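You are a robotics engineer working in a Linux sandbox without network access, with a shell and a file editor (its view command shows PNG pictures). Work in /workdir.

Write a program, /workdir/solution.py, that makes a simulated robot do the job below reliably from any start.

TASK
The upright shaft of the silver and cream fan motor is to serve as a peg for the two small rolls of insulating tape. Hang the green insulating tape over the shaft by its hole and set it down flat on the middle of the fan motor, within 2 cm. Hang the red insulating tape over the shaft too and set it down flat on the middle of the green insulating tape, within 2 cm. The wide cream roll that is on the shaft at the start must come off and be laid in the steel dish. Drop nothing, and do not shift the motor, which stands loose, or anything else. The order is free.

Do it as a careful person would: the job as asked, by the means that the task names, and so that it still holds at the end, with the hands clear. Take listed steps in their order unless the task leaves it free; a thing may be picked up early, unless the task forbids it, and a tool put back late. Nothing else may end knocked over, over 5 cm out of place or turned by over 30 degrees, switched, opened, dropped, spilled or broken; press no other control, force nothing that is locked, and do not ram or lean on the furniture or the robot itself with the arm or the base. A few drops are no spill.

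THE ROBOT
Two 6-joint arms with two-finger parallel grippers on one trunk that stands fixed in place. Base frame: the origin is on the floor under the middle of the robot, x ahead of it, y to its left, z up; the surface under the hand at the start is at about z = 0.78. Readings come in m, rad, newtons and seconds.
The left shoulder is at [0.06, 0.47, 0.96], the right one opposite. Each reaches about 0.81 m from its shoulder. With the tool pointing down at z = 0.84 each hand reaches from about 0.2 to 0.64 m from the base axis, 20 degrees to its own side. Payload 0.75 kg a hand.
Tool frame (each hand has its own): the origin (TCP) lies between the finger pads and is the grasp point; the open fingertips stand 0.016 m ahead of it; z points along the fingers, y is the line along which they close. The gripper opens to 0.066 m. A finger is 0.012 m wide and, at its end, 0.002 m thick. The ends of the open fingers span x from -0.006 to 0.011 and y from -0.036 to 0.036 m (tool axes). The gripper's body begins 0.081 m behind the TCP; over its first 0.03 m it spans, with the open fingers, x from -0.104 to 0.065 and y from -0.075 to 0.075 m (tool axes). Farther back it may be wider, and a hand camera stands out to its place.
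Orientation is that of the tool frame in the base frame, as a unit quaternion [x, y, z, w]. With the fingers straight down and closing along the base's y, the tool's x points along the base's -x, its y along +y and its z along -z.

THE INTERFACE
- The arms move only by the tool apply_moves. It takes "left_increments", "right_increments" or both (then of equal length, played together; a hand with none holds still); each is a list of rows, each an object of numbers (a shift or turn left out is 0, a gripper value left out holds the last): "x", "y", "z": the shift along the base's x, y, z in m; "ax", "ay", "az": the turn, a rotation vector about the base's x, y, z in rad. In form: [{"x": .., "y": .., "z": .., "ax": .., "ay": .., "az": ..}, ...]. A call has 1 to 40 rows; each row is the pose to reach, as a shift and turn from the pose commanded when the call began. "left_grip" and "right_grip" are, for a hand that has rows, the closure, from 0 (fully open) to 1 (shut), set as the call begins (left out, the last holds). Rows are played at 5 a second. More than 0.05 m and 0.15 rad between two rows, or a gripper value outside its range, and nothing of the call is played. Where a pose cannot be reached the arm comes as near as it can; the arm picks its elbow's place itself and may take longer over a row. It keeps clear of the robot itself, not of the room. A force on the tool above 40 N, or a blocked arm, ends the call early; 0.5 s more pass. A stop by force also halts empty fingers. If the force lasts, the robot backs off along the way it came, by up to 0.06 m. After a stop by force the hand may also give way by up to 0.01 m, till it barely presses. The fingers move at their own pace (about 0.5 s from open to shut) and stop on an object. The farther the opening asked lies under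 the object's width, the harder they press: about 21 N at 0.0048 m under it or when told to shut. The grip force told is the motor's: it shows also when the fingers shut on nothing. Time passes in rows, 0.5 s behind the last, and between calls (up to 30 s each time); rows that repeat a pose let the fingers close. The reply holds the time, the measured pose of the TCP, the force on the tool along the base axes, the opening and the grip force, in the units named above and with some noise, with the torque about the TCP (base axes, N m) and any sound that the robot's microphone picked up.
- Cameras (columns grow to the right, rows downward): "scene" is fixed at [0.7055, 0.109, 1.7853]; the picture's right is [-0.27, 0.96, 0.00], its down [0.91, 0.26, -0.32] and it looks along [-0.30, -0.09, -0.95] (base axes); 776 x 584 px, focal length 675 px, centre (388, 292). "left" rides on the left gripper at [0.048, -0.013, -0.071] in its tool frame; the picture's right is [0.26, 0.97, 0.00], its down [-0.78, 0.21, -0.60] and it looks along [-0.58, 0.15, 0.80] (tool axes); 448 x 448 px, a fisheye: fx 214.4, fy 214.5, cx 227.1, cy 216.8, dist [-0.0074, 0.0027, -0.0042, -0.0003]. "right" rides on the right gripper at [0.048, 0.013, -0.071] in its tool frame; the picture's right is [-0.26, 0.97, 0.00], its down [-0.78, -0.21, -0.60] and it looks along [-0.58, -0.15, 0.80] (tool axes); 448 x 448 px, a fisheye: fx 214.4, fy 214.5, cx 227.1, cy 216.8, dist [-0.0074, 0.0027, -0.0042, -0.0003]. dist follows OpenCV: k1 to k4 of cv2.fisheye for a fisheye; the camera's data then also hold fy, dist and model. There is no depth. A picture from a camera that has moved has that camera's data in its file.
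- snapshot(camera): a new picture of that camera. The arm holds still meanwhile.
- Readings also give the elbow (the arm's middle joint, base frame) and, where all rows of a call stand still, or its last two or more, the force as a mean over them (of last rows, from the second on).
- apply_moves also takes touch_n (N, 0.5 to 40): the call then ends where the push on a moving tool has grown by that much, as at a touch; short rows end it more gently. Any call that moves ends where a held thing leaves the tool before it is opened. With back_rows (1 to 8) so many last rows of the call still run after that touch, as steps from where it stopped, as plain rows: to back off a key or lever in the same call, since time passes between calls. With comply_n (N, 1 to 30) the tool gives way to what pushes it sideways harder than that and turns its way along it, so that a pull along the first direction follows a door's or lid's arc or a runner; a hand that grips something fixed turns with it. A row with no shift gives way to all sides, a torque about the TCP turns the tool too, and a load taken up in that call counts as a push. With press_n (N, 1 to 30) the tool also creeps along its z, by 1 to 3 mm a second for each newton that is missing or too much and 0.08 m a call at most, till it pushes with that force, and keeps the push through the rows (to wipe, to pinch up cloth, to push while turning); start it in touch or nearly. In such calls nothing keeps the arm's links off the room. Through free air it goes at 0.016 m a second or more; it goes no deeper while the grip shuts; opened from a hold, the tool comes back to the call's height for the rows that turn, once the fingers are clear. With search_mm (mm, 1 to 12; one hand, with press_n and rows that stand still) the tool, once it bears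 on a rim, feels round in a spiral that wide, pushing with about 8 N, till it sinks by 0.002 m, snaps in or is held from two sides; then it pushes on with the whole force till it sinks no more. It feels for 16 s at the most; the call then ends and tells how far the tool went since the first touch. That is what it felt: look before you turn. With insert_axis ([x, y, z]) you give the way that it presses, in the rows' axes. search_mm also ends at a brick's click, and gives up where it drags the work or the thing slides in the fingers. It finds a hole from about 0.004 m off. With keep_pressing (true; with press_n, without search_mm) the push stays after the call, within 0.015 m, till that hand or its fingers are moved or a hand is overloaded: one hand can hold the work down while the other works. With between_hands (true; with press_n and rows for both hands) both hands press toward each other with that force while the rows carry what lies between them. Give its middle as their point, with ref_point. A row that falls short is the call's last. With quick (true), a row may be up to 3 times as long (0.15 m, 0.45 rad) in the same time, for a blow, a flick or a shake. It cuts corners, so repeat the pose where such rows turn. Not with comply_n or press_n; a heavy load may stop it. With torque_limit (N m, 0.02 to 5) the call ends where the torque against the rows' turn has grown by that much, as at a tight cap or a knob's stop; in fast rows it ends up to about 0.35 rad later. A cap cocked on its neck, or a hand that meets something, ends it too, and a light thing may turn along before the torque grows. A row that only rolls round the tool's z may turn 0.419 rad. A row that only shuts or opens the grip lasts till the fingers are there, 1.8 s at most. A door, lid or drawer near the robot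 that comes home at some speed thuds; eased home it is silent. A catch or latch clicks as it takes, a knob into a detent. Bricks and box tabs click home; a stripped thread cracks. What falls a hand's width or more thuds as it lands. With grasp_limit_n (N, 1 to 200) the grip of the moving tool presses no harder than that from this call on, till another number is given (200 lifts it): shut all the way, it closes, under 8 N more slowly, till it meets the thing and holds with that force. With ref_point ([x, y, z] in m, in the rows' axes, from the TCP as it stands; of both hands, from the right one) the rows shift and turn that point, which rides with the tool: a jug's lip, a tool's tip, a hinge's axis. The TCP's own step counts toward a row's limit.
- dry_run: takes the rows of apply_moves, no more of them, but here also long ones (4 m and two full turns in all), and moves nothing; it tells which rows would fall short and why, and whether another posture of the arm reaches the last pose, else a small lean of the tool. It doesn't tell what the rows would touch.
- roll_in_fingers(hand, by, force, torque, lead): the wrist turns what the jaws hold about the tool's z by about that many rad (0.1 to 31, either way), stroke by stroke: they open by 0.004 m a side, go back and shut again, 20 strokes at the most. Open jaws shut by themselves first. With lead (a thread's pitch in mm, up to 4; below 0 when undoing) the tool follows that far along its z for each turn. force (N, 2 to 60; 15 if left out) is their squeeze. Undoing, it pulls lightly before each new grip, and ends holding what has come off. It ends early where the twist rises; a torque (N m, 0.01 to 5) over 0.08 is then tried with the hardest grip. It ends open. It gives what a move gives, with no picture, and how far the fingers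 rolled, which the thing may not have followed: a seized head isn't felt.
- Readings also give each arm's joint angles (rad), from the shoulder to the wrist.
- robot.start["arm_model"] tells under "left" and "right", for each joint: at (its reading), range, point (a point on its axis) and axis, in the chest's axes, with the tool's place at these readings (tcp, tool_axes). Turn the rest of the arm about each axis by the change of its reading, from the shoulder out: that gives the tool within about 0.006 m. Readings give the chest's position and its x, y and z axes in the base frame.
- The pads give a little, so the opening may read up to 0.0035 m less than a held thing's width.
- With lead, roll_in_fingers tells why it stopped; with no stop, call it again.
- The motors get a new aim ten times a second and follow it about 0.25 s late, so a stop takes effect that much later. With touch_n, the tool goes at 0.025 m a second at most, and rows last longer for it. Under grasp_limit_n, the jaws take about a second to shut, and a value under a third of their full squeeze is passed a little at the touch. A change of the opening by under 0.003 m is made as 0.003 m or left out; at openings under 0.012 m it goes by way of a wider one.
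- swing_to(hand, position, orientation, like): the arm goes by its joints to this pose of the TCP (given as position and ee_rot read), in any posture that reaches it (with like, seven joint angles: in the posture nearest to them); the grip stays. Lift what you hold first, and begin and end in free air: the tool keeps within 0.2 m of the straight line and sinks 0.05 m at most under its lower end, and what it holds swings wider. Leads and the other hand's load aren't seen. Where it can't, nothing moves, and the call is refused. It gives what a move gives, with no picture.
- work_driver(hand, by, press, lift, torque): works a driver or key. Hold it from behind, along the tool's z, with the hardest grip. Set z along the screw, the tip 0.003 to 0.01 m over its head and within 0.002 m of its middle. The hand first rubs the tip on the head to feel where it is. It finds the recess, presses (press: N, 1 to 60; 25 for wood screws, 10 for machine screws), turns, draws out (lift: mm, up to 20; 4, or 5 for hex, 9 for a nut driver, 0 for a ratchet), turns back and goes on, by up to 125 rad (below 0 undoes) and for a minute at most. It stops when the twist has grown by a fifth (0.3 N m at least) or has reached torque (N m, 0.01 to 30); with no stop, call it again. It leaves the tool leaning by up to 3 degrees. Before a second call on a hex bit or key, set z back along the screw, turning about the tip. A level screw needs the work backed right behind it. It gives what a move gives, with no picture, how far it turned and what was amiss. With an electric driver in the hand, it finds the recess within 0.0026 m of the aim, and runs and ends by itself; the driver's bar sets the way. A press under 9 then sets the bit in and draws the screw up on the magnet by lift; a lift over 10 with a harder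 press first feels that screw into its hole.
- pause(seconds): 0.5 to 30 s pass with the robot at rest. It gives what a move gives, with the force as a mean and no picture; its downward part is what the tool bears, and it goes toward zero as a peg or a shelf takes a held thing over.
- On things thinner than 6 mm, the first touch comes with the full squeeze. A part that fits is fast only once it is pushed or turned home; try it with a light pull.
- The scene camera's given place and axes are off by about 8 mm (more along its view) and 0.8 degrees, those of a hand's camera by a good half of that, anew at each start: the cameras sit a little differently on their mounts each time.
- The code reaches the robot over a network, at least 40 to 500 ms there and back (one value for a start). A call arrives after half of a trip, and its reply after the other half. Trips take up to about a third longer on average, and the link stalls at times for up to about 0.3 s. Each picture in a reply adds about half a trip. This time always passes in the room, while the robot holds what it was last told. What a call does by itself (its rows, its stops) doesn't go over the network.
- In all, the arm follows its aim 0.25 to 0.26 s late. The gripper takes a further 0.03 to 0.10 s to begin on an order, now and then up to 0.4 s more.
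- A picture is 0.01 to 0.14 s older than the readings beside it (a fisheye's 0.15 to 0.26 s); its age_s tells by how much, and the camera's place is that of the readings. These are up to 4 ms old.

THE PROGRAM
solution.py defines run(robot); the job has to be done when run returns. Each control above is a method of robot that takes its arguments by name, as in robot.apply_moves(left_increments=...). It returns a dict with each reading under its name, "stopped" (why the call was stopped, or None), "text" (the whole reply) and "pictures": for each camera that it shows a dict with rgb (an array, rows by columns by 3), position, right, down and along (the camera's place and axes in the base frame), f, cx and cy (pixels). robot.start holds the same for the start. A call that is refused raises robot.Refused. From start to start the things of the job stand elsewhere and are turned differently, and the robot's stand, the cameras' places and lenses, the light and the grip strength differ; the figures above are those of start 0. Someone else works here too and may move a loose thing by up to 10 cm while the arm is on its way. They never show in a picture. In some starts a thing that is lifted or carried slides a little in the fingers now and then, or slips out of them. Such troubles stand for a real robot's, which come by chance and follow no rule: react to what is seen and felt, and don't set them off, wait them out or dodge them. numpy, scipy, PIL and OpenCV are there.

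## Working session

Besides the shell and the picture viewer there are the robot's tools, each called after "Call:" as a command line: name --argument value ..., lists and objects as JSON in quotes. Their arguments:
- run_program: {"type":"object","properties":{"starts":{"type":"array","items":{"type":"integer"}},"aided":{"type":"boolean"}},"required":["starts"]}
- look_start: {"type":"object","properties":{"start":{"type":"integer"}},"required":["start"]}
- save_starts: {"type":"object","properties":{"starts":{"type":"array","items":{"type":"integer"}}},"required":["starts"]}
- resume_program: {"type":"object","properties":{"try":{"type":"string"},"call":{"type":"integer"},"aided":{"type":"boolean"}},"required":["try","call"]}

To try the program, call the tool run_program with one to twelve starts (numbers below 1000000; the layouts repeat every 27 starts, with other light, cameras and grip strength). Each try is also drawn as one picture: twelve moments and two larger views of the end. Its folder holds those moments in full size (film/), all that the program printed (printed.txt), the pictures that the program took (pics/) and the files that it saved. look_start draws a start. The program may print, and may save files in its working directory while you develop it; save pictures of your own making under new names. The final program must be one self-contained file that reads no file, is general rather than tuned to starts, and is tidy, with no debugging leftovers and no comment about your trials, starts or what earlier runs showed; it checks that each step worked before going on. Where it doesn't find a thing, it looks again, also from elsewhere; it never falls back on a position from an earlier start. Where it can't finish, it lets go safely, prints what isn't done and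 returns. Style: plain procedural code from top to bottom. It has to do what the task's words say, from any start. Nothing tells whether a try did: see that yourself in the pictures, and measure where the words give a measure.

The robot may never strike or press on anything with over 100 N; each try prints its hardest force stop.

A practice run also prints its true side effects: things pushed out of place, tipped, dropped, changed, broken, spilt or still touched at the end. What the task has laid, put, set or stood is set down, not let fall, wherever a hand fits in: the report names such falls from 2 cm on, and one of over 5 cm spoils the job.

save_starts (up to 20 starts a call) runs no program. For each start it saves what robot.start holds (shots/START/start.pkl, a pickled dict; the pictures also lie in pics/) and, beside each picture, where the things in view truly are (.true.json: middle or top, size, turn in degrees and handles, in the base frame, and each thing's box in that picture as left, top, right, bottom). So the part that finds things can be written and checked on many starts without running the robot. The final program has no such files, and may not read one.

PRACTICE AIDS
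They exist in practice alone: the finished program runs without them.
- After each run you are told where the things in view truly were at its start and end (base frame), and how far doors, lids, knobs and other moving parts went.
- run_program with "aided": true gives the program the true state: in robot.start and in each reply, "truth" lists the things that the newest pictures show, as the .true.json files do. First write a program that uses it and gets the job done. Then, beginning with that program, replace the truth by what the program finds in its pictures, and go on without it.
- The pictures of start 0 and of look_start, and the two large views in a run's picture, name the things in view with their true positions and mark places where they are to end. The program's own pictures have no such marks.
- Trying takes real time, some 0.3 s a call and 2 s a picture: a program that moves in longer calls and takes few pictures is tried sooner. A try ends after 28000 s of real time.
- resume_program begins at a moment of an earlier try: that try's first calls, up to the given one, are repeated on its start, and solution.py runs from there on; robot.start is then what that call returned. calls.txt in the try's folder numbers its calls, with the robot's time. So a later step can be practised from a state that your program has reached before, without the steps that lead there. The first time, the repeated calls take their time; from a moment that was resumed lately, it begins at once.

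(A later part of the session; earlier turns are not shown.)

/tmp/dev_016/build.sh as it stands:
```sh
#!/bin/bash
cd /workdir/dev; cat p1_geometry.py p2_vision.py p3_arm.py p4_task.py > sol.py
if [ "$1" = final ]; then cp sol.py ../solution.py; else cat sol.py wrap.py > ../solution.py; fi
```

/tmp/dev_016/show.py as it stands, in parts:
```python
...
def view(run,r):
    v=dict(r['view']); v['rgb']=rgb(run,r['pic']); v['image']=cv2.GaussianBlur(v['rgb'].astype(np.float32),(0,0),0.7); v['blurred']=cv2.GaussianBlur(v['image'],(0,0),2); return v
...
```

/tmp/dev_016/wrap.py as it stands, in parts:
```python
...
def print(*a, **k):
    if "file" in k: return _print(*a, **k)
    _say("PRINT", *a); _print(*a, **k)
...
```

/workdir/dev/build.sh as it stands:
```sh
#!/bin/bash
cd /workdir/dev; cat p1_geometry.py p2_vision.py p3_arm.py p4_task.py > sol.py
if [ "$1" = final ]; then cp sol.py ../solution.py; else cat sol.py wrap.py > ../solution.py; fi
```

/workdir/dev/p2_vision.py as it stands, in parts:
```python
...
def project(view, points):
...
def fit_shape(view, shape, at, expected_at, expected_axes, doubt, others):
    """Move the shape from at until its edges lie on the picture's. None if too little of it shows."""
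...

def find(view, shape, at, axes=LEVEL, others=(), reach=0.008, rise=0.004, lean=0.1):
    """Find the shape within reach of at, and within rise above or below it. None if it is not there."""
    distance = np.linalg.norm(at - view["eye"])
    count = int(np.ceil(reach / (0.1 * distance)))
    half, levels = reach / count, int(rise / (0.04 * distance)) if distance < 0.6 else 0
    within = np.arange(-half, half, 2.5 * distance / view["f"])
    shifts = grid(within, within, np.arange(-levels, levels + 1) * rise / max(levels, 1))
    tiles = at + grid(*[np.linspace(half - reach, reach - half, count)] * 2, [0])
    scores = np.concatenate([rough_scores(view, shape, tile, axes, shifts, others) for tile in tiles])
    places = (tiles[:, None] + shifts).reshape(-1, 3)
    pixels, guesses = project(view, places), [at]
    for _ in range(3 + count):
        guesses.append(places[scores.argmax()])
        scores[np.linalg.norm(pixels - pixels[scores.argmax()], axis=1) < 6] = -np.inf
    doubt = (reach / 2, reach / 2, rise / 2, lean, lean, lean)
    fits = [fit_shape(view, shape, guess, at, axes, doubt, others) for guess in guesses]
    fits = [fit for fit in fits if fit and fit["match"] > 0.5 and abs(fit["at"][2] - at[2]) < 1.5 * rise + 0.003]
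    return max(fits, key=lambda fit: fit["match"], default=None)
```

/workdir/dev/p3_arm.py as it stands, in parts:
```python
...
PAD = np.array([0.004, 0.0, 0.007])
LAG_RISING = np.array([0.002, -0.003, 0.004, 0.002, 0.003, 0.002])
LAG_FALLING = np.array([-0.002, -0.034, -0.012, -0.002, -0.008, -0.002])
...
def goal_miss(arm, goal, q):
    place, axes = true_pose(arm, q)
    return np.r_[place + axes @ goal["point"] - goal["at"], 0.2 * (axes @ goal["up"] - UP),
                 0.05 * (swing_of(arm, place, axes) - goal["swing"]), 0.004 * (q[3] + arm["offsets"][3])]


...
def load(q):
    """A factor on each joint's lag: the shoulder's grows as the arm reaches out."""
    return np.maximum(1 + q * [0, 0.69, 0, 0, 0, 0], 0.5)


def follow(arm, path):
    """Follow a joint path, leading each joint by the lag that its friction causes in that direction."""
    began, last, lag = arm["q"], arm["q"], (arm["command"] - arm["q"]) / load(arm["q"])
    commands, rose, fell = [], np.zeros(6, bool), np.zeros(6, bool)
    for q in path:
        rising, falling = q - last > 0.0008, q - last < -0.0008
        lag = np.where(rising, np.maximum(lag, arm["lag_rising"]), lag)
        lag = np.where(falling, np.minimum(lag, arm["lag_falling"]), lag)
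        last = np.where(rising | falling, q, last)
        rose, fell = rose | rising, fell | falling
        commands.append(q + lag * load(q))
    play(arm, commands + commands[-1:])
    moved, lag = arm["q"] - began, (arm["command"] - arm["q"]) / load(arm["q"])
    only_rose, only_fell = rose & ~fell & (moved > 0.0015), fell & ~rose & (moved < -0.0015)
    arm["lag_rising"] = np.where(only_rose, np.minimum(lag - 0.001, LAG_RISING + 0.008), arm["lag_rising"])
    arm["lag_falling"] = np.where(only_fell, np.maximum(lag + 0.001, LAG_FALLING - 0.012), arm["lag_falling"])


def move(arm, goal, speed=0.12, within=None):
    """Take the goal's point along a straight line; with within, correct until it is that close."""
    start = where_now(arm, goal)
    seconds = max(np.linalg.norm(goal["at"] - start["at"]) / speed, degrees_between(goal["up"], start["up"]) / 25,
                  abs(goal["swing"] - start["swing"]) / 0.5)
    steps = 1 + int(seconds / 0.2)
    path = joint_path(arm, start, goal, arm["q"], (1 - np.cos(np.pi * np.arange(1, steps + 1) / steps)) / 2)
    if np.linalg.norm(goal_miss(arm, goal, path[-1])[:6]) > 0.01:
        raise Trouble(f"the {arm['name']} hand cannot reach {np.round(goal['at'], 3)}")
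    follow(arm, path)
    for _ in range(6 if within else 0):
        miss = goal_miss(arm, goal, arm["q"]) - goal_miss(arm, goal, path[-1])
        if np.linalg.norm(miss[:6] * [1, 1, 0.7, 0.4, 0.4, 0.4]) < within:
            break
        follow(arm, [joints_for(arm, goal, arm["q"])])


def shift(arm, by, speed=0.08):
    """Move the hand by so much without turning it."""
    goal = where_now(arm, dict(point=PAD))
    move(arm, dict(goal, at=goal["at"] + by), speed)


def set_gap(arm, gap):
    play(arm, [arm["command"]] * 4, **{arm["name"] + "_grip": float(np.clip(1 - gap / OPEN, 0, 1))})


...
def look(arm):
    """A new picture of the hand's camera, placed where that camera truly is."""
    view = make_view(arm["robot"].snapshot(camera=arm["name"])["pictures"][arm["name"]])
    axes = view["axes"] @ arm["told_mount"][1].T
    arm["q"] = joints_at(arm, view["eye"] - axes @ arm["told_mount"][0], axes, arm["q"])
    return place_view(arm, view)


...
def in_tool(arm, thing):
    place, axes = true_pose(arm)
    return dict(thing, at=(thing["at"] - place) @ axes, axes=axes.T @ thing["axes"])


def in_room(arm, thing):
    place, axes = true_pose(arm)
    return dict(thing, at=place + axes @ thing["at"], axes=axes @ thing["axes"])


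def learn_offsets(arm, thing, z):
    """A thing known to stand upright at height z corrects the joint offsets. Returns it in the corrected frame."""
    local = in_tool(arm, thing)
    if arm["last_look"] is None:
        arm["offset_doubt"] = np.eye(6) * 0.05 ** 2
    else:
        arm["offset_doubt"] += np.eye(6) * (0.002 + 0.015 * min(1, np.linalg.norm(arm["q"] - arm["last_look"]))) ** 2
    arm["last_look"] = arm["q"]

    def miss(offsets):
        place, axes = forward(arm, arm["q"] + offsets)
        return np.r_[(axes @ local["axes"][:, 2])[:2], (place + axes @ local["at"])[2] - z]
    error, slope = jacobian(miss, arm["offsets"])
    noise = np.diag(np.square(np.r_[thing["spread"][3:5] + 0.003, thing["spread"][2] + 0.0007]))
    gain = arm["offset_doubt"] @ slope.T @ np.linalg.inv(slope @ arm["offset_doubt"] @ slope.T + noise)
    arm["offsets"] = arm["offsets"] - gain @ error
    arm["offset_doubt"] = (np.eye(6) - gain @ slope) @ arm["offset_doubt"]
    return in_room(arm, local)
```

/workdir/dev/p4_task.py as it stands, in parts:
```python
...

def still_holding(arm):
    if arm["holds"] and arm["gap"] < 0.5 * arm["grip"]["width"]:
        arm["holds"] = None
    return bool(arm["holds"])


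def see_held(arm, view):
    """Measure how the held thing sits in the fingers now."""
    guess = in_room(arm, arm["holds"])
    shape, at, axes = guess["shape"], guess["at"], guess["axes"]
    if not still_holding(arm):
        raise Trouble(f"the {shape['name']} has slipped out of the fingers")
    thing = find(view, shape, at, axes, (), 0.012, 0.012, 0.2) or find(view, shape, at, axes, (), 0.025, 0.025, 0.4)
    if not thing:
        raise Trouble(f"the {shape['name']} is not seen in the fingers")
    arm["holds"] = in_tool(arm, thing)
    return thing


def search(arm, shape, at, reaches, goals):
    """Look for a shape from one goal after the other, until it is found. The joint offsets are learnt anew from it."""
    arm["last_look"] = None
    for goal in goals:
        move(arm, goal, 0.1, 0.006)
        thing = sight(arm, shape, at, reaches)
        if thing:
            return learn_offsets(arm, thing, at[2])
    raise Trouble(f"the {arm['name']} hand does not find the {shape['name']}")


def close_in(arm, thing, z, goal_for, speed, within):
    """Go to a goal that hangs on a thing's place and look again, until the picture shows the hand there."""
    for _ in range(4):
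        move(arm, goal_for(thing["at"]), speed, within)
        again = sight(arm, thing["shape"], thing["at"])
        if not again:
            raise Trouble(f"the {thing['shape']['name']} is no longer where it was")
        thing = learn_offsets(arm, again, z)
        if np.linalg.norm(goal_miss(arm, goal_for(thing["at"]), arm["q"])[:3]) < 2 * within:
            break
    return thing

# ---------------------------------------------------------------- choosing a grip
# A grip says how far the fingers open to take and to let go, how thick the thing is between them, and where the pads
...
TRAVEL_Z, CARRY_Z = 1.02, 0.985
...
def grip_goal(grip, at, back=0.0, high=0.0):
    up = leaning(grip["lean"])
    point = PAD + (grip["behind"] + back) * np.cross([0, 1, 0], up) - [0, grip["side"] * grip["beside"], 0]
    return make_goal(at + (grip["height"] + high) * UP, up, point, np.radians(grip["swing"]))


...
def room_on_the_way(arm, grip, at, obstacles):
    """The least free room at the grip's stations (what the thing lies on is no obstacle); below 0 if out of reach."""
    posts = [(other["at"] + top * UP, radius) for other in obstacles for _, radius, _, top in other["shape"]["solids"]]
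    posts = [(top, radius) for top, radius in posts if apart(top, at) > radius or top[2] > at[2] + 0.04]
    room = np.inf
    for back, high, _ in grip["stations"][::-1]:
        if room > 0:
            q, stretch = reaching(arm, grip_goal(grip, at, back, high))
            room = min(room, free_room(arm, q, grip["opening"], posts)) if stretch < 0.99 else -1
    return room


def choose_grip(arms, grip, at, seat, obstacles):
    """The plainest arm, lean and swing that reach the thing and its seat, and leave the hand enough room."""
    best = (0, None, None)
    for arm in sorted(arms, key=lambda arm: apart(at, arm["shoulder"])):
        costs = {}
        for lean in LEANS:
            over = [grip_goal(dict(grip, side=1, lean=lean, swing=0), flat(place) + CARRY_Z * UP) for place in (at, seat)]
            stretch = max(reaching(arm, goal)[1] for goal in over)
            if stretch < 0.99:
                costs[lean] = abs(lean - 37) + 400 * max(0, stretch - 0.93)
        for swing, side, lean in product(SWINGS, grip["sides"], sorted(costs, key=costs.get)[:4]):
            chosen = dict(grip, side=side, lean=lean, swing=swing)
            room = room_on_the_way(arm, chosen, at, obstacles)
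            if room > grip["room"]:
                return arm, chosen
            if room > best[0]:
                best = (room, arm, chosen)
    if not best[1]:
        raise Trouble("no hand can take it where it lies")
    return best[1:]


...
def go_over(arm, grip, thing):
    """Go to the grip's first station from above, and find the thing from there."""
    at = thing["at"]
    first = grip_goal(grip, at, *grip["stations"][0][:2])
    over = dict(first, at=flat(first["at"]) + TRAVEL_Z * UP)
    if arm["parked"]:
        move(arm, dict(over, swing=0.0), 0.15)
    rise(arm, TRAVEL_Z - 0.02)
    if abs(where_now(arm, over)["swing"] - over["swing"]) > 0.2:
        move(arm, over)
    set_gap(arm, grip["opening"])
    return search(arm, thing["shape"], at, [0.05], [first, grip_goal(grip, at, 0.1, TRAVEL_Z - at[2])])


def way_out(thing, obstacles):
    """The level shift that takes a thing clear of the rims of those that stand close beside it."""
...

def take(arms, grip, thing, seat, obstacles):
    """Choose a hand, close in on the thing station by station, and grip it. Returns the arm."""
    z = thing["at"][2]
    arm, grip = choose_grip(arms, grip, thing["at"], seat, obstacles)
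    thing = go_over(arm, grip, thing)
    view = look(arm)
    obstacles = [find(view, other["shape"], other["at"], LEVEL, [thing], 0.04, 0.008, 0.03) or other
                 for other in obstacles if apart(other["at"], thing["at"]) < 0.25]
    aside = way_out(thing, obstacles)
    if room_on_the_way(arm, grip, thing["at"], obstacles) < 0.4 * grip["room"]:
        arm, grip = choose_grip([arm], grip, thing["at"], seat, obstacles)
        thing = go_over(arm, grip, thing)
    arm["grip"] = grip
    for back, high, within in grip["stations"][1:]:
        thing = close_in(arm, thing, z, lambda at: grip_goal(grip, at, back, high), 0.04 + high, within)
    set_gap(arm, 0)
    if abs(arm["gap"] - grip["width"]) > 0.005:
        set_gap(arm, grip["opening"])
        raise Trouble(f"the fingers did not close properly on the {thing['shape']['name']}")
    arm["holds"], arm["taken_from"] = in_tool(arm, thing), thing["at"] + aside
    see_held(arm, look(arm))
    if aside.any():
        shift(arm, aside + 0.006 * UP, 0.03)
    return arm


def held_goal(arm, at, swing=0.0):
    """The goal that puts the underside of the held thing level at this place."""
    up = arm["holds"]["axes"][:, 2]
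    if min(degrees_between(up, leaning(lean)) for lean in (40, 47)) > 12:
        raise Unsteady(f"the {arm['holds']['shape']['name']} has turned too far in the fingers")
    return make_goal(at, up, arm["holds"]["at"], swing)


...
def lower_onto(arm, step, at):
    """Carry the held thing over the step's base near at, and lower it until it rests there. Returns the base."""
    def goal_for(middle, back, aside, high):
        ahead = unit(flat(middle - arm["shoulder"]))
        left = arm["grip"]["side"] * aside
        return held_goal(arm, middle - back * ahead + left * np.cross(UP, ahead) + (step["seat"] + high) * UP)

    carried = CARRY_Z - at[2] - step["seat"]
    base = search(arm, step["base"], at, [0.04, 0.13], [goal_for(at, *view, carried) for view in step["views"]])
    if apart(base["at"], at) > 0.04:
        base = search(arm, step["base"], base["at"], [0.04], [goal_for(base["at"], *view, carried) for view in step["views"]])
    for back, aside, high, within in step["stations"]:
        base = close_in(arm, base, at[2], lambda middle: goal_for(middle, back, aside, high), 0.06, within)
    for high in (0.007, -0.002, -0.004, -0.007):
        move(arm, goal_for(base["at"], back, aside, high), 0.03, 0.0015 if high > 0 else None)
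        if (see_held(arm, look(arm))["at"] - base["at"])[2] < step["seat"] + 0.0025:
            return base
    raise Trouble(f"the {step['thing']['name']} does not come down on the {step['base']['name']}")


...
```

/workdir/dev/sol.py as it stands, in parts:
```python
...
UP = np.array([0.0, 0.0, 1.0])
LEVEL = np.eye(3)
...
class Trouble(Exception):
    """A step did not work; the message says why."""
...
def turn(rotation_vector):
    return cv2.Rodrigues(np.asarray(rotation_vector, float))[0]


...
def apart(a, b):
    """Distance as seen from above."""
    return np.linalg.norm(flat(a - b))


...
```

View /tmp/o.png

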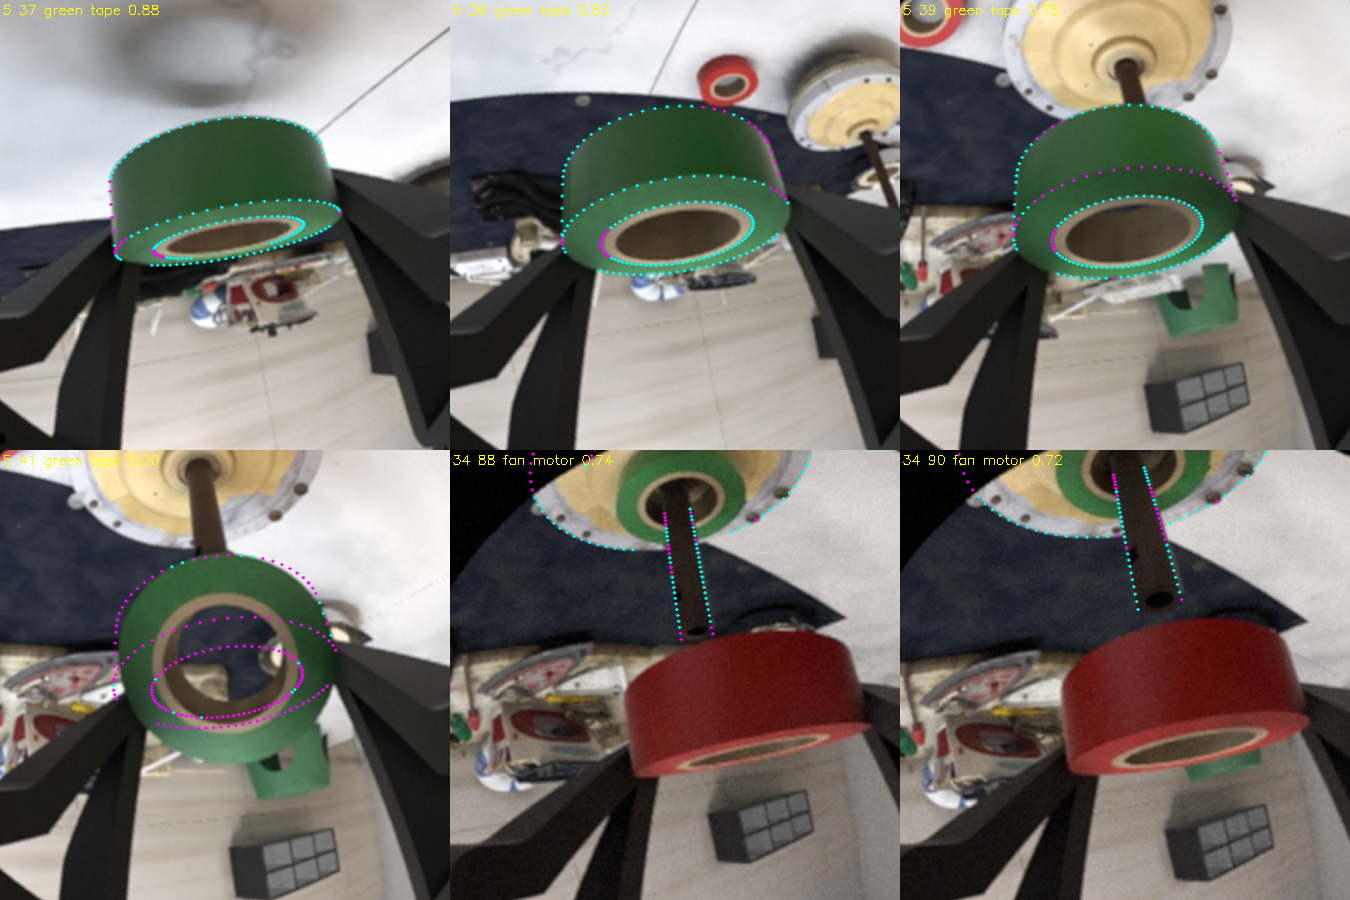

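```bash
cd /workdir; cat > /tmp/sl.py <<'E'
import glob,pickle,numpy as np,sys
np.set_printoptions(precision=0,suppress=True,linewidth=200)
tot=0
for d in sorted(sum([glob.glob(f'/workdir/runs/{p}_start*') for p in sys.argv[1:]],[])):
    R,J=pickle.load(open(d+'/rec.pkl','rb'))
    carries=[]; cur=None
    for r in R:
        if 'tool' not in r['view']: cur=None; continue
        a=r['args'][2]
        if len(a)==3 and a[2]>=0.2:
            if cur is None: cur=[]; carries.append(cur)
            cur.append(r)
    for c in carries:
        tot+=1
        T=[]
        for r in c:
            f=r['fit']; p,ax=r['view']['tool']
            T.append(None if not f else ((f['at']+0.01*f['axes'][:,2]-p)@ax,ax.T@f['axes'][:,2],f['at'][2],f['match']))
        if not T[0]: print(d[14:],'first none'); continue
        out=[];big=False
        for t in T[1:]:
            if not t: out.append('none'); big=True; continue
            dd=t[0]-T[0][0]; up=T[0][1]; fw=np.cross(up,[0,1,0])
            piv=np.degrees(np.cross(T[0][1],t[1])[1]); 
            big|=np.linalg.norm(dd)>0.0025 or abs(piv)>3.5
            out.append('z%d(%.0f,%.0f,%.0fd)'%(t[2]*1000,-dd@up*1000,dd@fw*1000,piv))
        if big: print(d[14:],c[0]['name'][0],c[0]['n'],' '.join(out))
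print(tot)
E
python /tmp/sl.py 014 015 016 017 | cut -c1-210
```

```text
014_start0 g 38 z819(-0,0,-0d) z983(-0,1,0d) z982(-0,1,0d) z978(1,1,-4d) z936(1,1,-3d) z891(1,1,-3d) z869(1,1,-3d) z862(1,1,-3d)
015_start21 first none
015_start25 first none
015_start6 r 80 z819(0,0,1d) z974(8,0,-4d) z980(9,-1,-7d) z978(9,-1,-6d) z940(9,-1,-6d) z911(9,-1,-6d) z887(9,-1,-6d) z881(9,-1,-6d)
015_start8 c 28 z890(0,-0,0d) z982(0,0,0d) z985(1,-0,0d) z895(1,-0,0d) z895(1,-0,0d) z848(1,-0,0d) z830(1,-0,0d) z829(1,-0,0d) z804(1,-0,-0d) z983(1,-0,-0d) z988(1,-0,-0d) z887(4,-1,-2d) z893(4,-1,-2d) z851(4,-
015_start8 g 90 z801(18,-1,-12d)
015_start8 r 131 z809(10,-1,-12d) z983(11,-1,-12d) z983(11,-1,-12d) z977(11,-1,-12d) z937(11,-1,-12d) z913(11,-1,-12d) z887(11,-1,-12d) z880(11,-1,-11d)
016_start16 c 12 z893(0,-2,1d) z983(1,-4,-3d) z987(1,-4,-3d) z897(1,-4,-3d) z852(1,-4,-3d) z834(1,-4,-3d) z803(1,-4,-3d) z796(1,-4,-3d)
016_start16 g 38 z820(-0,-0,-0d) z982(3,0,-5d) z984(3,0,-5d) z981(3,0,-4d) z977(3,0,-4d) z979(3,1,-4d) z937(3,0,-4d) z891(3,0,-4d) z868(3,0,-4d) z862(3,0,-5d)
016_start21 g 36 z820(0,-1,0d) z984(0,-0,0d) z980(3,-1,5d) z984(3,-2,5d) z980(0,-0,0d) z938(0,-0,0d) z890(2,-1,3d) z892(2,-0,3d) z868(2,-1,3d) z861(2,-1,3d)
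016_start21 r 66 z819(0,1,1d) z981(3,-0,5d) z988(0,0,0d) z977(0,-0,1d) z980(0,0,1d) z938(0,1,0d) z911(0,0,1d) z911(0,0,1d) z889(0,1,1d) z881(1,0,1d)
016_start22 g 45 z819(0,-0,-0d) z984(0,-0,0d) z985(0,1,0d) z980(0,-0,0d) z976(0,0,0d) z937(0,0,1d) z890(2,-1,4d) z870(2,-0,4d) z861(2,-1,4d)
016_start24 g 36 z818(0,-0,-0d) z984(0,0,-1d) z985(1,1,-4d) z981(3,-0,-7d) z975(3,-0,-7d) z936(3,-0,-7d) z891(3,-0,-6d) z868(3,-0,-7d) z862(6,-1,-5d)
016_start24 r 63 z820(-0,0,0d) z975(12,0,0d) z984(12,-0,0d) z977(12,-0,0d) z936(12,-0,0d) z910(12,-1,0d) z886(12,-1,0d) z881(12,-1,0d)
016_start5 r 75 z844(-0,0,9d) z985(-0,-0,9d) z982(-0,0,9d) z983(-0,0,9d) z976(-0,0,9d) z938(-0,1,9d) z911(-0,1,9d) z911(-0,1,9d) z889(-1,1,9d) z880(-0,1,9d)
016_start7 r 65 z821(-0,0,-0d) z970(14,0,-4d)
017_start19 r 63 z817(0,-0,-0d) z980(2,1,-7d) z984(2,1,-7d) z978(2,1,-7d) z978(2,1,-7d) z938(2,1,-7d) z911(2,1,-7d) z888(2,1,-7d) z881(2,1,-7d)
017_start23 r 71 z821(-0,0,0d) z984(-0,0,0d) z982(0,0,0d) z977(0,0,4d) z978(0,0,5d) z985(0,-0,1d) z977(0,0,1d) z978(0,0,1d) z936(0,0,1d) z981(0,0,1d) z981(0,0,1d) z986(0,0,0d)
017_start32 c 11 z885(1,-1,-4d)
017_start32 g 74 z808(13,-0,-0d)
017_start32 g 86 z819(-0,-0,-0d) z983(-0,-0,-0d) z983(0,1,0d) z982(1,4,-1d) z977(1,4,-1d) z937(1,4,-1d) z891(1,4,-1d) z869(1,4,-1d) z862(1,4,-0d)
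017_start34 first none
017_start34 r 84 z819(0,0,0d) z979(0,-0,0d) z987(0,-0,0d) z979(-1,5,-1d) none none none none none none
017_start5 g 36 z822(-0,-0,-1d) z977(4,1,-8d) z982(6,0,-11d) none none none none none none
127
```

```bash
cd /workdir; python - <<'E'
p='dev/p2_vision.py'; s=open(p).read()
old=s[s.index('    pixels, guesses = project(view, places), [at]'):]
new='''    # Guesses that differ neither in their place in the picture nor in their size count as one.
    looks, guesses = np.c_[project(view, places), 100 * np.log(np.linalg.norm(places - view["eye"], axis=1))], [at]
    for _ in range(3 + count + levels):
        guesses.append(places[scores.argmax()])
        scores[np.linalg.norm(looks - looks[scores.argmax()], axis=1) < 6] = -np.inf
    doubt = (reach / 2, reach / 2, rise / 2, lean, lean, lean)
    fits = [fit_shape(view, shape, guess, at, axes, doubt, others) for guess in guesses]
    return best_of(fit for fit in fits if fit and abs(fit["at"][2] - at[2]) < 1.5 * rise + 0.003)


'''
s=s.replace(old,new).replace('''def find(view, shape''','''def best_of(fits):
    return max((fit for fit in fits if fit and fit["match"] > 0.5), key=lambda fit: fit["match"], default=None)


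def find(view, shape''')
open(p,'w').write(s)
E
dev/build.sh; cat > /tmp/rp.py <<'E'
import sys; sys.path.insert(0,'/workdir/dev')
import show, sol, numpy as np, time
np.set_printoptions(precision=1,suppress=True,linewidth=200)
def fs(f,at): return 'none' if not f else 'm%.2f d%s tilt%s'%(f['match'],(f['at']-at)*1000,np.degrees(f['axes'][:2,2]))
for run,ids in (('017_start23',(75,80,81,90)),('017_start28',(87,)),('017_start32',(117,119)),('017_start34',(88,)),('017_start29',(67,))):
    R=show.load(run)
    for i in ids:
        r=R[i]; at,axes,a,k=r['args']; v=show.view(run,r)
        sh=r['fit']['shape'] if r['fit'] else sol.MOTOR_UNDER_TAPE
        print(run,i,'old',fs(r['fit'],at))
        for rr in ((0.04,0.12),(0.012,0.05)):
            t=time.process_time(); f=sol.find(v,sh,at,axes,r['others'],a[0],*rr); print('      ',rr,fs(f,at),'%.1fs'%(time.process_time()-t))
E
python /tmp/rp.py; awk '$1>=178 && $1<=200' runs/017_start32/log.txt | cut -c1-200 | head -30
```

```text
017_start23 75 old m0.52 d[ 12.9  11.2 -35.6] tilt[ 1.8 -0.9]
       (0.04, 0.12) m0.79 d[-5.2 -5.4  1.5] tilt[ 1.1 -0.4] 0.3s
       (0.012, 0.05) m0.77 d[-5.2 -5.4  1.4] tilt[ 1.1 -0.4] 0.2s
017_start23 80 old none
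       (0.04, 0.12) none 0.4s
       (0.012, 0.05) none 0.2s
017_start23 81 old m0.53 d[ -4.2 -11.6  21.5] tilt[1.3 3.2]
       (0.04, 0.12) none 2.0s
       (0.012, 0.05) none 0.7s
017_start23 90 old m0.54 d[ 21.8  29.  -28.4] tilt[1.6 2.3]
       (0.04, 0.12) m0.81 d[ 0.4  8.7 12.9] tilt[-0.8 -2. ] 0.3s
       (0.012, 0.05) m0.81 d[ 0.4  8.7 12.7] tilt[-0.8 -2. ] 0.2s
017_start28 87 old m0.53 d[-10.1 -13.9 -43.4] tilt[-3.7 -3.2]
       (0.04, 0.12) m0.80 d[-15.9 -18.7   1.3] tilt[1.6 1.1] 0.3s
       (0.012, 0.05) m0.81 d[-16.1 -18.8   1.2] tilt[1.4 1. ] 0.2s
017_start32 117 old m0.68 d[-32.3  21.7 -26.8] tilt[-4.3 -7.5]
       (0.04, 0.12) m0.73 d[-39.1   9.3  -2.5] tilt[-0.   0.5] 0.4s
       (0.012, 0.05) m0.75 d[-39.3   9.1  -2.4] tilt[-0.   0.4] 0.3s
017_start32 119 old none
       (0.04, 0.12) m0.53 d[12.2 10.7  1.6] tilt[2.1 2.7] 0.4s
       (0.012, 0.05) m0.52 d[13.4 11.2 -0.6] tilt[1.3 2.5] 0.2s
017_start34 88 old m0.74 d[  2.6 -20.7  -1.9] tilt[3.2 2.1]
       (0.04, 0.12) m0.76 d[  2.7 -20.5  -1.9] tilt[3.3 2.1] 0.4s
       (0.012, 0.05) m0.78 d[  1.8 -21.5  -1.7] tilt[2.7 1.6] 0.2s
017_start29 67 old m0.71 d[-16.6  -9.2   1.2] tilt[0.4 0.4]
       (0.04, 0.12) m0.71 d[-16.6  -9.2   1.2] tilt[0.4 0.4] 0.4s
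       (0.012, 0.05) m0.73 d[-16.6  -9.2   1.1] tilt[0.4 0.3] 0.2s
 178  246.0 move r [492.1  10.  985. ] miss [ 0.8 -0.5 -1.6] [-0.2  0.1] n 1 q [0.83, 0.56, 1.14, -0.02, 0.67, -0.01]
 179  246.0   truth [('insulat', (0.503, -0.002, 0.989), 1)]
 179  246.0   #90 find green tape m0.76 at [490.2   6.8 982.7] tilt [-0.2 -0.6] sd [0.1 0.1 0.1 0.2 0.2] d [-2.2 -2.3 -0.4] tool [15.5 -0.  14.1]
 179  246.0   #91 find fan motor m0.95 at [490.5  60.7 854.8] tilt [-1.3 -0.4] sd [0.2 0.3 0.6 0.4 0.2] d [-28.3  21.    2.8] tool [ 75.   35.9 134.3]
 179  246.0      offsets [ 0.5 -0.7  0.4  1.4  1.7  1.1] -> [484.3  57.8 852. ] [-0. -0.]
 180  248.5 move r [484.3  57.8 978. ] miss [ 0.3 -0.1 -0.8] [0.1 0.1] n 1 q [0.89, 0.73, 0.85, -0.03, 0.78, -0.03]
 181  248.5   truth [('insulat', (0.501, 0.051, 0.986), 0)]
 181  248.5   #92 find green tape m0.80 at [484.3  57.  977.1] tilt [-0.1  0.2] sd [0.2 0.1 0.1 0.2 0.2] d [ 0.2  0.  -0.1] tool [15.4 -0.2 14.3]
 181  248.5   #93 find fan motor m0.87 at [483.7  56.9 852.8] tilt [ 0.  -0.2] sd [0.3 0.2 0.7 0.3 0.3] d [-0.6 -0.8  0.7] tool [100.6   0.9 104.9]
 181  248.5      offsets [ 0.5 -0.7  0.5  1.3  1.7  1.1] -> [483.3  56.7 852. ] [ 0.  -0.1]
 186  254.4 move r [483.3  56.7 938. ] miss [-1.9  0.6  0.2] [-0.2  0.2] n 5 q [0.89, 0.73, 0.98, -0.03, 0.65, -0.02]
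 187  254.4   truth [('insulat', (0.498, 0.051, 0.948), 0)]
 187  254.4   #94 find green tape m0.76 at [480.7  57.  937.9] tilt [-0.   0.2] sd [0.2 0.1 0.1 0.2 0.2] d [-0.1  0.  -0. ] tool [15.4 -0.1 14.2]
 187  254.4   #95 find fan motor m0.94 at [482.7  57.  851.4] tilt [0.2 0.2] sd [0.2 0.2 0.4 0.2 0.2] d [-0.6  0.3 -0.6] tool [73.5 -1.2 78.2]
 187  254.4      offsets [ 0.5 -0.6  0.4  1.3  1.6  1.1] -> [483.5  57.6 852. ] [0.1 0.1]
 191  259.3 move r [483.5  57.6 892.5] miss [ 0.  -0.1 -1. ] [ 0.  -0.1] n 4 q [0.88, 0.78, 1.06, -0.01, 0.53, -0.04]
 192  259.3   truth [('insulat', (0.499, 0.05, 0.9), 0)]
 192  259.3   #96 find green tape m0.70 at [483.   56.9 891.3] tilt [0.1 0. ] sd [0.2 0.1 0.1 0.2 0.2] d [ 0.  -0.1  0. ] tool [15.4 -0.2 14.2]
 192  259.3   #97 find fan motor m0.79 at [484.4  57.4 853.2] tilt [-0.5 -0.4] sd [0.2 0.2 0.2 0.3 0.3] d [ 0.8 -0.2  1.1] tool [40.7 -0.8 42.9]
 192  259.3      offsets [ 0.6 -0.7  0.5  1.3  1.8  1.2] -> [483.1  56.4 852. ] [-0.2 -0.2]
 198  266.3 move r [483.1  56.4 869.5] miss [0.2 0.3 0.5] [-0.1 -0.1] n 6 q [0.89, 0.8, 1.09, -0.03, 0.46, -0.02]
 199  266.3   truth [('insulat', (0.5, 0.05, 0.88), 1)]
 199  266.3   #98 find green tape m0.68 at [482.7  56.1 869.8] tilt [-0.  -0.1] sd [0.2 0.1 0.1 0.2 0.2] d [-0.1  0.   0. ] tool [15.5 -0.1 14.2]
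 200  267.9 move r [483.1  56.4 860.5] miss [-0.7  1.7  2.2] [-0.1 -0.4] n 1 q [0.89, 0.81, 1.1, -0.01, 0.44, -0.03]
```

```bash
cd /workdir; python - <<'E'
p='dev/p3_arm.py'; s=open(p).read()
s=s.replace('''LAG_RISING = np.array''','''ELBOW_LEAST = 0.5  # With the elbow straighter than this, the arm no longer follows a pose well.
LAG_RISING = np.array''',1)
s=s.replace('''    began, last, lag = arm["q"], arm["q"], (arm["command"] - arm["q"]) / load(arm["q"])
''','''    began = last = arm["q"]
    lag = np.clip((arm["command"] - began) / load(began), -0.12, 0.12)
''')
s=s.replace('''    if np.linalg.norm(goal_miss(arm, goal, path[-1])[:6]) > 0.01:
''','''    if np.linalg.norm(goal_miss(arm, goal, path[-1])[:6]) > 0.01 or path[-1][2] < min(ELBOW_LEAST, arm["q"][2]):
''')
open(p,'w').write(s)

p='dev/p4_task.py'; s=open(p).read()
old=s[:s.index('# ---------------------------------------------------------------- choosing a grip')]
new='''def still_holding(arm):
    if arm["holds"] and arm["gap"] < 0.5 * arm["grip"]["width"]:
        arm["holds"] = None
    return bool(arm["holds"])


def see_held(arm, view):
    """Measure how the held thing sits in the fingers. Where it has moved, try how far it may have pivoted in them."""
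    last = in_room(arm, arm["holds"])
    shape, at, axes = last["shape"], last["at"], last["axes"]
    if not still_holding(arm):
        raise Trouble(f"the {shape['name']} has slipped out of the fingers")
    thing = best_of([fit_shape(view, shape, at, at, axes, (0.003,) * 3 + (0.05,) * 3, ())])
    if not thing or thing["match"] < max(0.6, last["match"] - 0.1) or np.linalg.norm(thing["at"] - at) > 0.002:
        place, tool = view["tool"]
        pad = place + tool @ PAD
        pivots = [turn(tool[:, 1] * angle) for angle in (0, 0.12, -0.12, 0.25, -0.25, 0.45, -0.45, 0.7, -0.7)]
        thing = best_of([thing] + [find(view, shape, pad + pivot @ (at - pad), pivot @ axes, (), 0.012, 0.016, 0.1)
                                   for pivot in pivots])
    if not thing:
        raise Trouble(f"the {shape['name']} is not seen in the fingers")
    arm["holds"] = in_tool(arm, thing)
    return thing


def sight(arm, shape, at, reaches, rise, lean):
    """Look at what the hand holds, and for a shape that rests near at. Returns the shape as found, or None."""
    view = look(arm)
    others = [see_held(arm, view)] if arm["holds"] else []
    for reach in reaches:
        thing = find(view, shape, at, LEVEL, others, reach, rise, lean)
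        if thing:
            return thing


def search(arm, shape, at, goals, *ranges):
    """Look for a shape from one goal after the other until it is found, and learn the joint offsets anew from it."""
    for goal in goals:
        move(arm, goal, 0.1, 0.006)
        thing = sight(arm, shape, at, *ranges)
        if thing:
            arm["offset_doubt"] = np.eye(6) * 0.05 ** 2
            return learn_offsets(arm, thing, at[2])
    raise Trouble(f"the {arm['name']} hand does not find the {shape['name']}")


def close_in(arm, thing, z, goal_for, speed, within):
    """Go to a goal that hangs on a thing's place and look again, until the picture shows the hand there."""
    for slack in (2, 2, 3, 4):
        move(arm, goal_for(thing["at"]), speed, within)
        again = sight(arm, thing["shape"], thing["at"], [0.012], 0.006, 0.02)
        if not again:
            raise Trouble(f"the {thing['shape']['name']} is no longer where it was")
        thing = learn_offsets(arm, again, z)
        if np.linalg.norm(goal_miss(arm, goal_for(thing["at"]), arm["q"])[:3]) < slack * within:
            return thing
    raise Trouble(f"the {arm['name']} hand does not settle at the {thing['shape']['name']}")


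'''
s=s.replace(old,new)
s=s.replace('''    return search(arm, thing["shape"], at, [0.05], [first, grip_goal(grip, at, 0.1, TRAVEL_Z - at[2])])''',
'''    return search(arm, thing["shape"], at, [first, grip_goal(grip, at, 0.1, TRAVEL_Z - at[2])], [0.05], 0.03, 0.12)''')
s=s.replace('''    base = search(arm, step["base"], at, [0.04, 0.13], [goal_for(at, *view, carried) for view in step["views"]])
    if apart(base["at"], at) > 0.04:
        base = search(arm, step["base"], base["at"], [0.04], [goal_for(base["at"], *view, carried) for view in step["views"]])
''','''    views = [goal_for(at, *view, carried) for view in step["views"]]
    base = search(arm, step["base"], at, views, [0.05, 0.13], 0.012, 0.05)
    if apart(base["at"], at) > 0.05:
        views = [goal_for(base["at"], *view, carried) for view in step["views"]]
        base = search(arm, step["base"], base["at"], views, [0.05], 0.012, 0.05)
''')
old=s[s.index('def take(arms, grip'):s.index('def held_goal')]
new='''def approach(arm, grip, thing, seat, obstacles):
    """Close in on the thing station by station. Returns it as last seen, and the way out from its neighbours."""
    z = thing["at"][2]
    thing = go_over(arm, grip, thing)
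    view = look(arm)
    obstacles = [find(view, other["shape"], other["at"], LEVEL, [thing], 0.05, 0.008, 0.03) or other
                 for other in obstacles if apart(other["at"], thing["at"]) < 0.25]
    aside = way_out(thing, obstacles)
    if room_on_the_way(arm, grip, thing["at"], obstacles) < 0.4 * grip["room"]:
        grip = choose_grip([arm], grip, thing["at"], seat, obstacles)[1]
        thing = go_over(arm, grip, thing)
    arm["grip"] = grip
    for back, high, within in grip["stations"][1:]:
        thing = close_in(arm, thing, z, lambda at: grip_goal(grip, at, back, high), 0.04 + high, within)
    return thing, aside


def take(arms, grip, thing, seat, obstacles):
    """Choose a hand and grip the thing. Returns the arm."""
    arm, grip = choose_grip(arms, grip, thing["at"], seat, obstacles)
    # A thing that has come to lie on another may lean: the offsets learnt from it serve only to grip it.
    offsets, may_lean = arm["offsets"], thing["on"] and arm["last_look"] is not None
    try:
        thing, aside = approach(arm, grip, thing, seat, obstacles)
        held = in_tool(arm, thing)
    finally:
        arm["offsets"] = offsets if may_lean else arm["offsets"]
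    set_gap(arm, 0)
    if abs(arm["gap"] - grip["width"]) > 0.005:
        set_gap(arm, grip["opening"])
        raise Trouble(f"the fingers did not close properly on the {thing['shape']['name']}")
    arm["holds"], arm["taken_from"] = held, in_room(arm, held)["at"] + aside
    see_held(arm, look(arm))
    if aside.any():
        shift(arm, aside + 0.006 * UP, 0.03)
    return arm


'''
s=s.replace(old,new)
s=s.replace('if stretch < 0.99 else -1','if stretch < 0.98 else -1').replace('if stretch < 0.99:','if stretch < 0.98:')
open(p,'w').write(s)

p='dev/p3_arm.py'; s=open(p).read()
s=s.replace('''    if arm["last_look"] is None:
        arm["offset_doubt"] = np.eye(6) * 0.05 ** 2
    else:
        arm["offset_doubt"] +=''','''    if arm["last_look"] is not None:
        arm["offset_doubt"] +=''')
open(p,'w').write(s)
E
dev/build.sh; cat /tmp/t.py; python /tmp/t.py 2>&1 | tail -32
```

```text
import sys,time; sys.path.insert(0,'/workdir/dev')
import common, sol
from sol import *
np.set_printoptions(precision=3,suppress=True,linewidth=200)
for i in range(27):
    class R: start=common.start(i)
    arms=[make_arm(R,'left'),make_arm(R,'right')]
    T=common.truth(i); g=lambda n:[np.array(o['centre']) for o in T if o['name']==n]
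    tapes=sorted(g('insulating tape'),key=lambda p:p[0])
    motor=dict(shape=MOTOR,at=flat(g('ceiling fan motor')[0])+MOTOR_Z*UP); dish=dict(shape=DISH,at=flat([np.array(o.get('centre',o.get('top'))) for o in T if 'dish' in o['name']][0])+DISH_Z*UP)
    tp=[dict(shape=GREEN,at=flat(t)+TABLE_Z*UP) for t in tapes]
    t0=time.time(); out=[]
    def ch(*a):
        try:
            arm,grip=choose_grip(arms,*a)
            room=room_on_the_way(arm,grip,a[1],a[3])
            return (arm['name'][0],grip['lean'],grip['swing'],grip['side'],round(room*1000))
        except Trouble as e: return 'NONE'
    out.append(ch(BY_WALL,motor['at'],dish['at']+DISH_FLOOR*UP,tp+[dish,motor]))
    for k,t in enumerate(tp): out.append((t['at'][:2].round(3).tolist(),ch(ACROSS,t['at'],motor['at']+0.01*UP,[motor,dish]+[o for o in tp if o is not t])))
    print(i,motor['at'][:2],out,'%.1f'%(time.time()-t0),flush=True)
0 [0.45 0.05] [('l', 36, 0, 1, 7), ([0.425, -0.264], ('r', 40, 0, 1, 24)), ([0.5, -0.122], ('r', 40, 0, 1, 17))] 0.4
1 [0.45 0.05] [('l', 36, 0, 1, 7), ([0.309, -0.15], ('r', 40, 70, 1, 19)), ([0.504, -0.106], ('r', 40, 0, 1, 34))] 0.7
2 [0.45 0.05] [('l', 36, 0, 1, 7), ([0.312, -0.182], ('r', 40, 70, 1, 13)), ([0.498, -0.158], ('r', 40, 0, 1, 39))] 0.7
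3 [0.45 0.05] [('l', 36, 0, 1, 7), ([0.368, -0.218], ('r', 40, 35, 1, 15)), ([0.471, -0.124], ('r', 36, 0, 1, 16))] 0.5
4 [0.4  0.05] [('l', 36, 0, 1, 7), ([0.365, -0.246], ('r', 32, 35, 1, 15)), ([0.453, -0.088], ('r', 36, 0, 1, 18))] 0.6
5 [0.5  0.05] [('l', 36, 0, 1, 7), ([0.426, -0.237], ('r', 44, 0, 1, 17)), ([0.543, -0.088], ('r', 48, 0, 1, 12))] 0.6
6 [0.45 0.1 ] [('l', 36, 0, 1, 7), ([0.328, -0.064], ('r', 48, 50, 1, 21)), ([0.495, -0.043], ('r', 48, 0, 1, 30))] 0.7
7 [0.45 0.1 ] [('l', 36, 0, 1, 7), ([0.347, -0.116], ('r', 48, 50, 1, 26)), ([0.497, -0.082], ('r', 48, 0, 1, 12))] 0.7
8 [0.45 0.05] [('l', 36, 0, 1, 7), ([0.375, -0.136], ('r', 36, 0, 1, 12)), ([0.485, -0.079], ('r', 40, 35, 1, 17))] 0.5
9 [0.45 0.05] [('l', 36, 0, 1, 7), ([0.341, -0.175], ('r', 40, 50, 1, 13)), ([0.505, -0.095], ('r', 40, 0, 1, 19))] 0.6
10 [0.45 0.  ] [('l', 36, 0, 1, 7), ([0.384, -0.31], ('r', 32, 0, 1, 12)), ([0.486, -0.134], ('r', 40, 0, 1, 12))] 0.7
11 [0.45 0.05] [('l', 36, 0, 1, 7), ([0.375, -0.148], ('r', 40, 35, 1, 33)), ([0.489, -0.091], ('r', 36, 0, 1, 15))] 0.5
12 [0.4  0.05] [('l', 36, 0, 1, 7), ([0.265, -0.228], ('r', 44, 120, 1, 13)), ([0.422, -0.159], ('r', 36, 0, 1, 22))] 1.1
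13 [0.45 0.1 ] [('l', 36, 0, 1, 7), ([0.326, -0.185], ('r', 48, 70, 1, 20)), ([0.503, -0.067], ('r', 48, 0, 1, 30))] 0.8
14 [0.4 0. ] [('l', 36, 0, 1, 7), ([0.328, -0.287], ('r', 36, 90, 1, 30)), ([0.445, -0.18], ('r', 36, 0, 1, 16))] 0.9
15 [0.5  0.05] [('l', 36, 0, 1, 7), ([0.382, -0.186], ('r', 48, 35, 1, 27)), ([0.556, -0.123], ('r', 44, 0, 1, 16))] 0.6
16 [0.5  0.05] [('l', 36, 0, 1, 7), ([0.373, -0.159], ('r', 48, 35, 1, 23)), ([0.547, -0.127], ('r', 48, 0, 1, 18))] 0.6
17 [0.45 0.  ] [('l', 36, 0, 1, 7), ([0.388, -0.159], ('r', 36, 0, 1, 23)), ([0.496, -0.14], ('r', 36, 0, 1, 14))] 0.6
18 [0.45 0.1 ] [('l', 36, 0, 1, 7), ([0.385, -0.147], ('r', 48, 35, 1, 36)), ([0.491, -0.079], ('r', 44, 35, 1, 15))] 0.8
19 [0.45 0.  ] [('l', 36, 0, 1, 7), ([0.395, -0.232], ('r', 36, 0, 1, 20)), ([0.489, -0.147], ('r', 36, 0, 1, 14))] 0.4
20 [0.5 0.1] [('l', 36, 0, 1, 7), ([0.445, -0.117], ('r', 52, 0, 1, 35)), ([0.535, -0.061], ('r', 52, 70, 1, 10))] 2.0
21 [0.45 0.1 ] [('l', 36, 0, 1, 7), ([0.383, -0.186], ('r', 48, 35, 1, 28)), ([0.488, -0.051], ('r', 52, -35, 1, 13))] 0.8
22 [0.45 0.1 ] [('l', 36, 0, 1, 7), ([0.362, -0.125], ('r', 48, 35, 1, 20)), ([0.472, -0.103], ('r', 48, 35, 1, 12))] 0.6
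23 [0.5 0. ] [('l', 36, 0, 1, 7), ([0.399, -0.232], ('r', 36, 0, 1, 23)), ([0.529, -0.206], ('r', 36, 0, 1, 16))] 0.6
24 [0.4  0.05] [('l', 36, 0, 1, 7), ([0.377, -0.273], ('r', 36, 35, 1, 19)), ([0.423, -0.163], ('r', 36, 0, 1, 16))] 0.5
25 [0.5 0.1] [('l', 36, 0, 1, 7), ([0.441, -0.127], ('r', 52, 0, 1, 30)), ([0.542, -0.047], ('r', 52, 70, 1, 18))] 0.7
26 [0.5  0.05] [('l', 36, 0, 1, 7), ([0.388, -0.161], ('r', 40, 0, 1, 13)), ([0.551, -0.099], ('r', 40, 0, 1, 16))] 0.6
```

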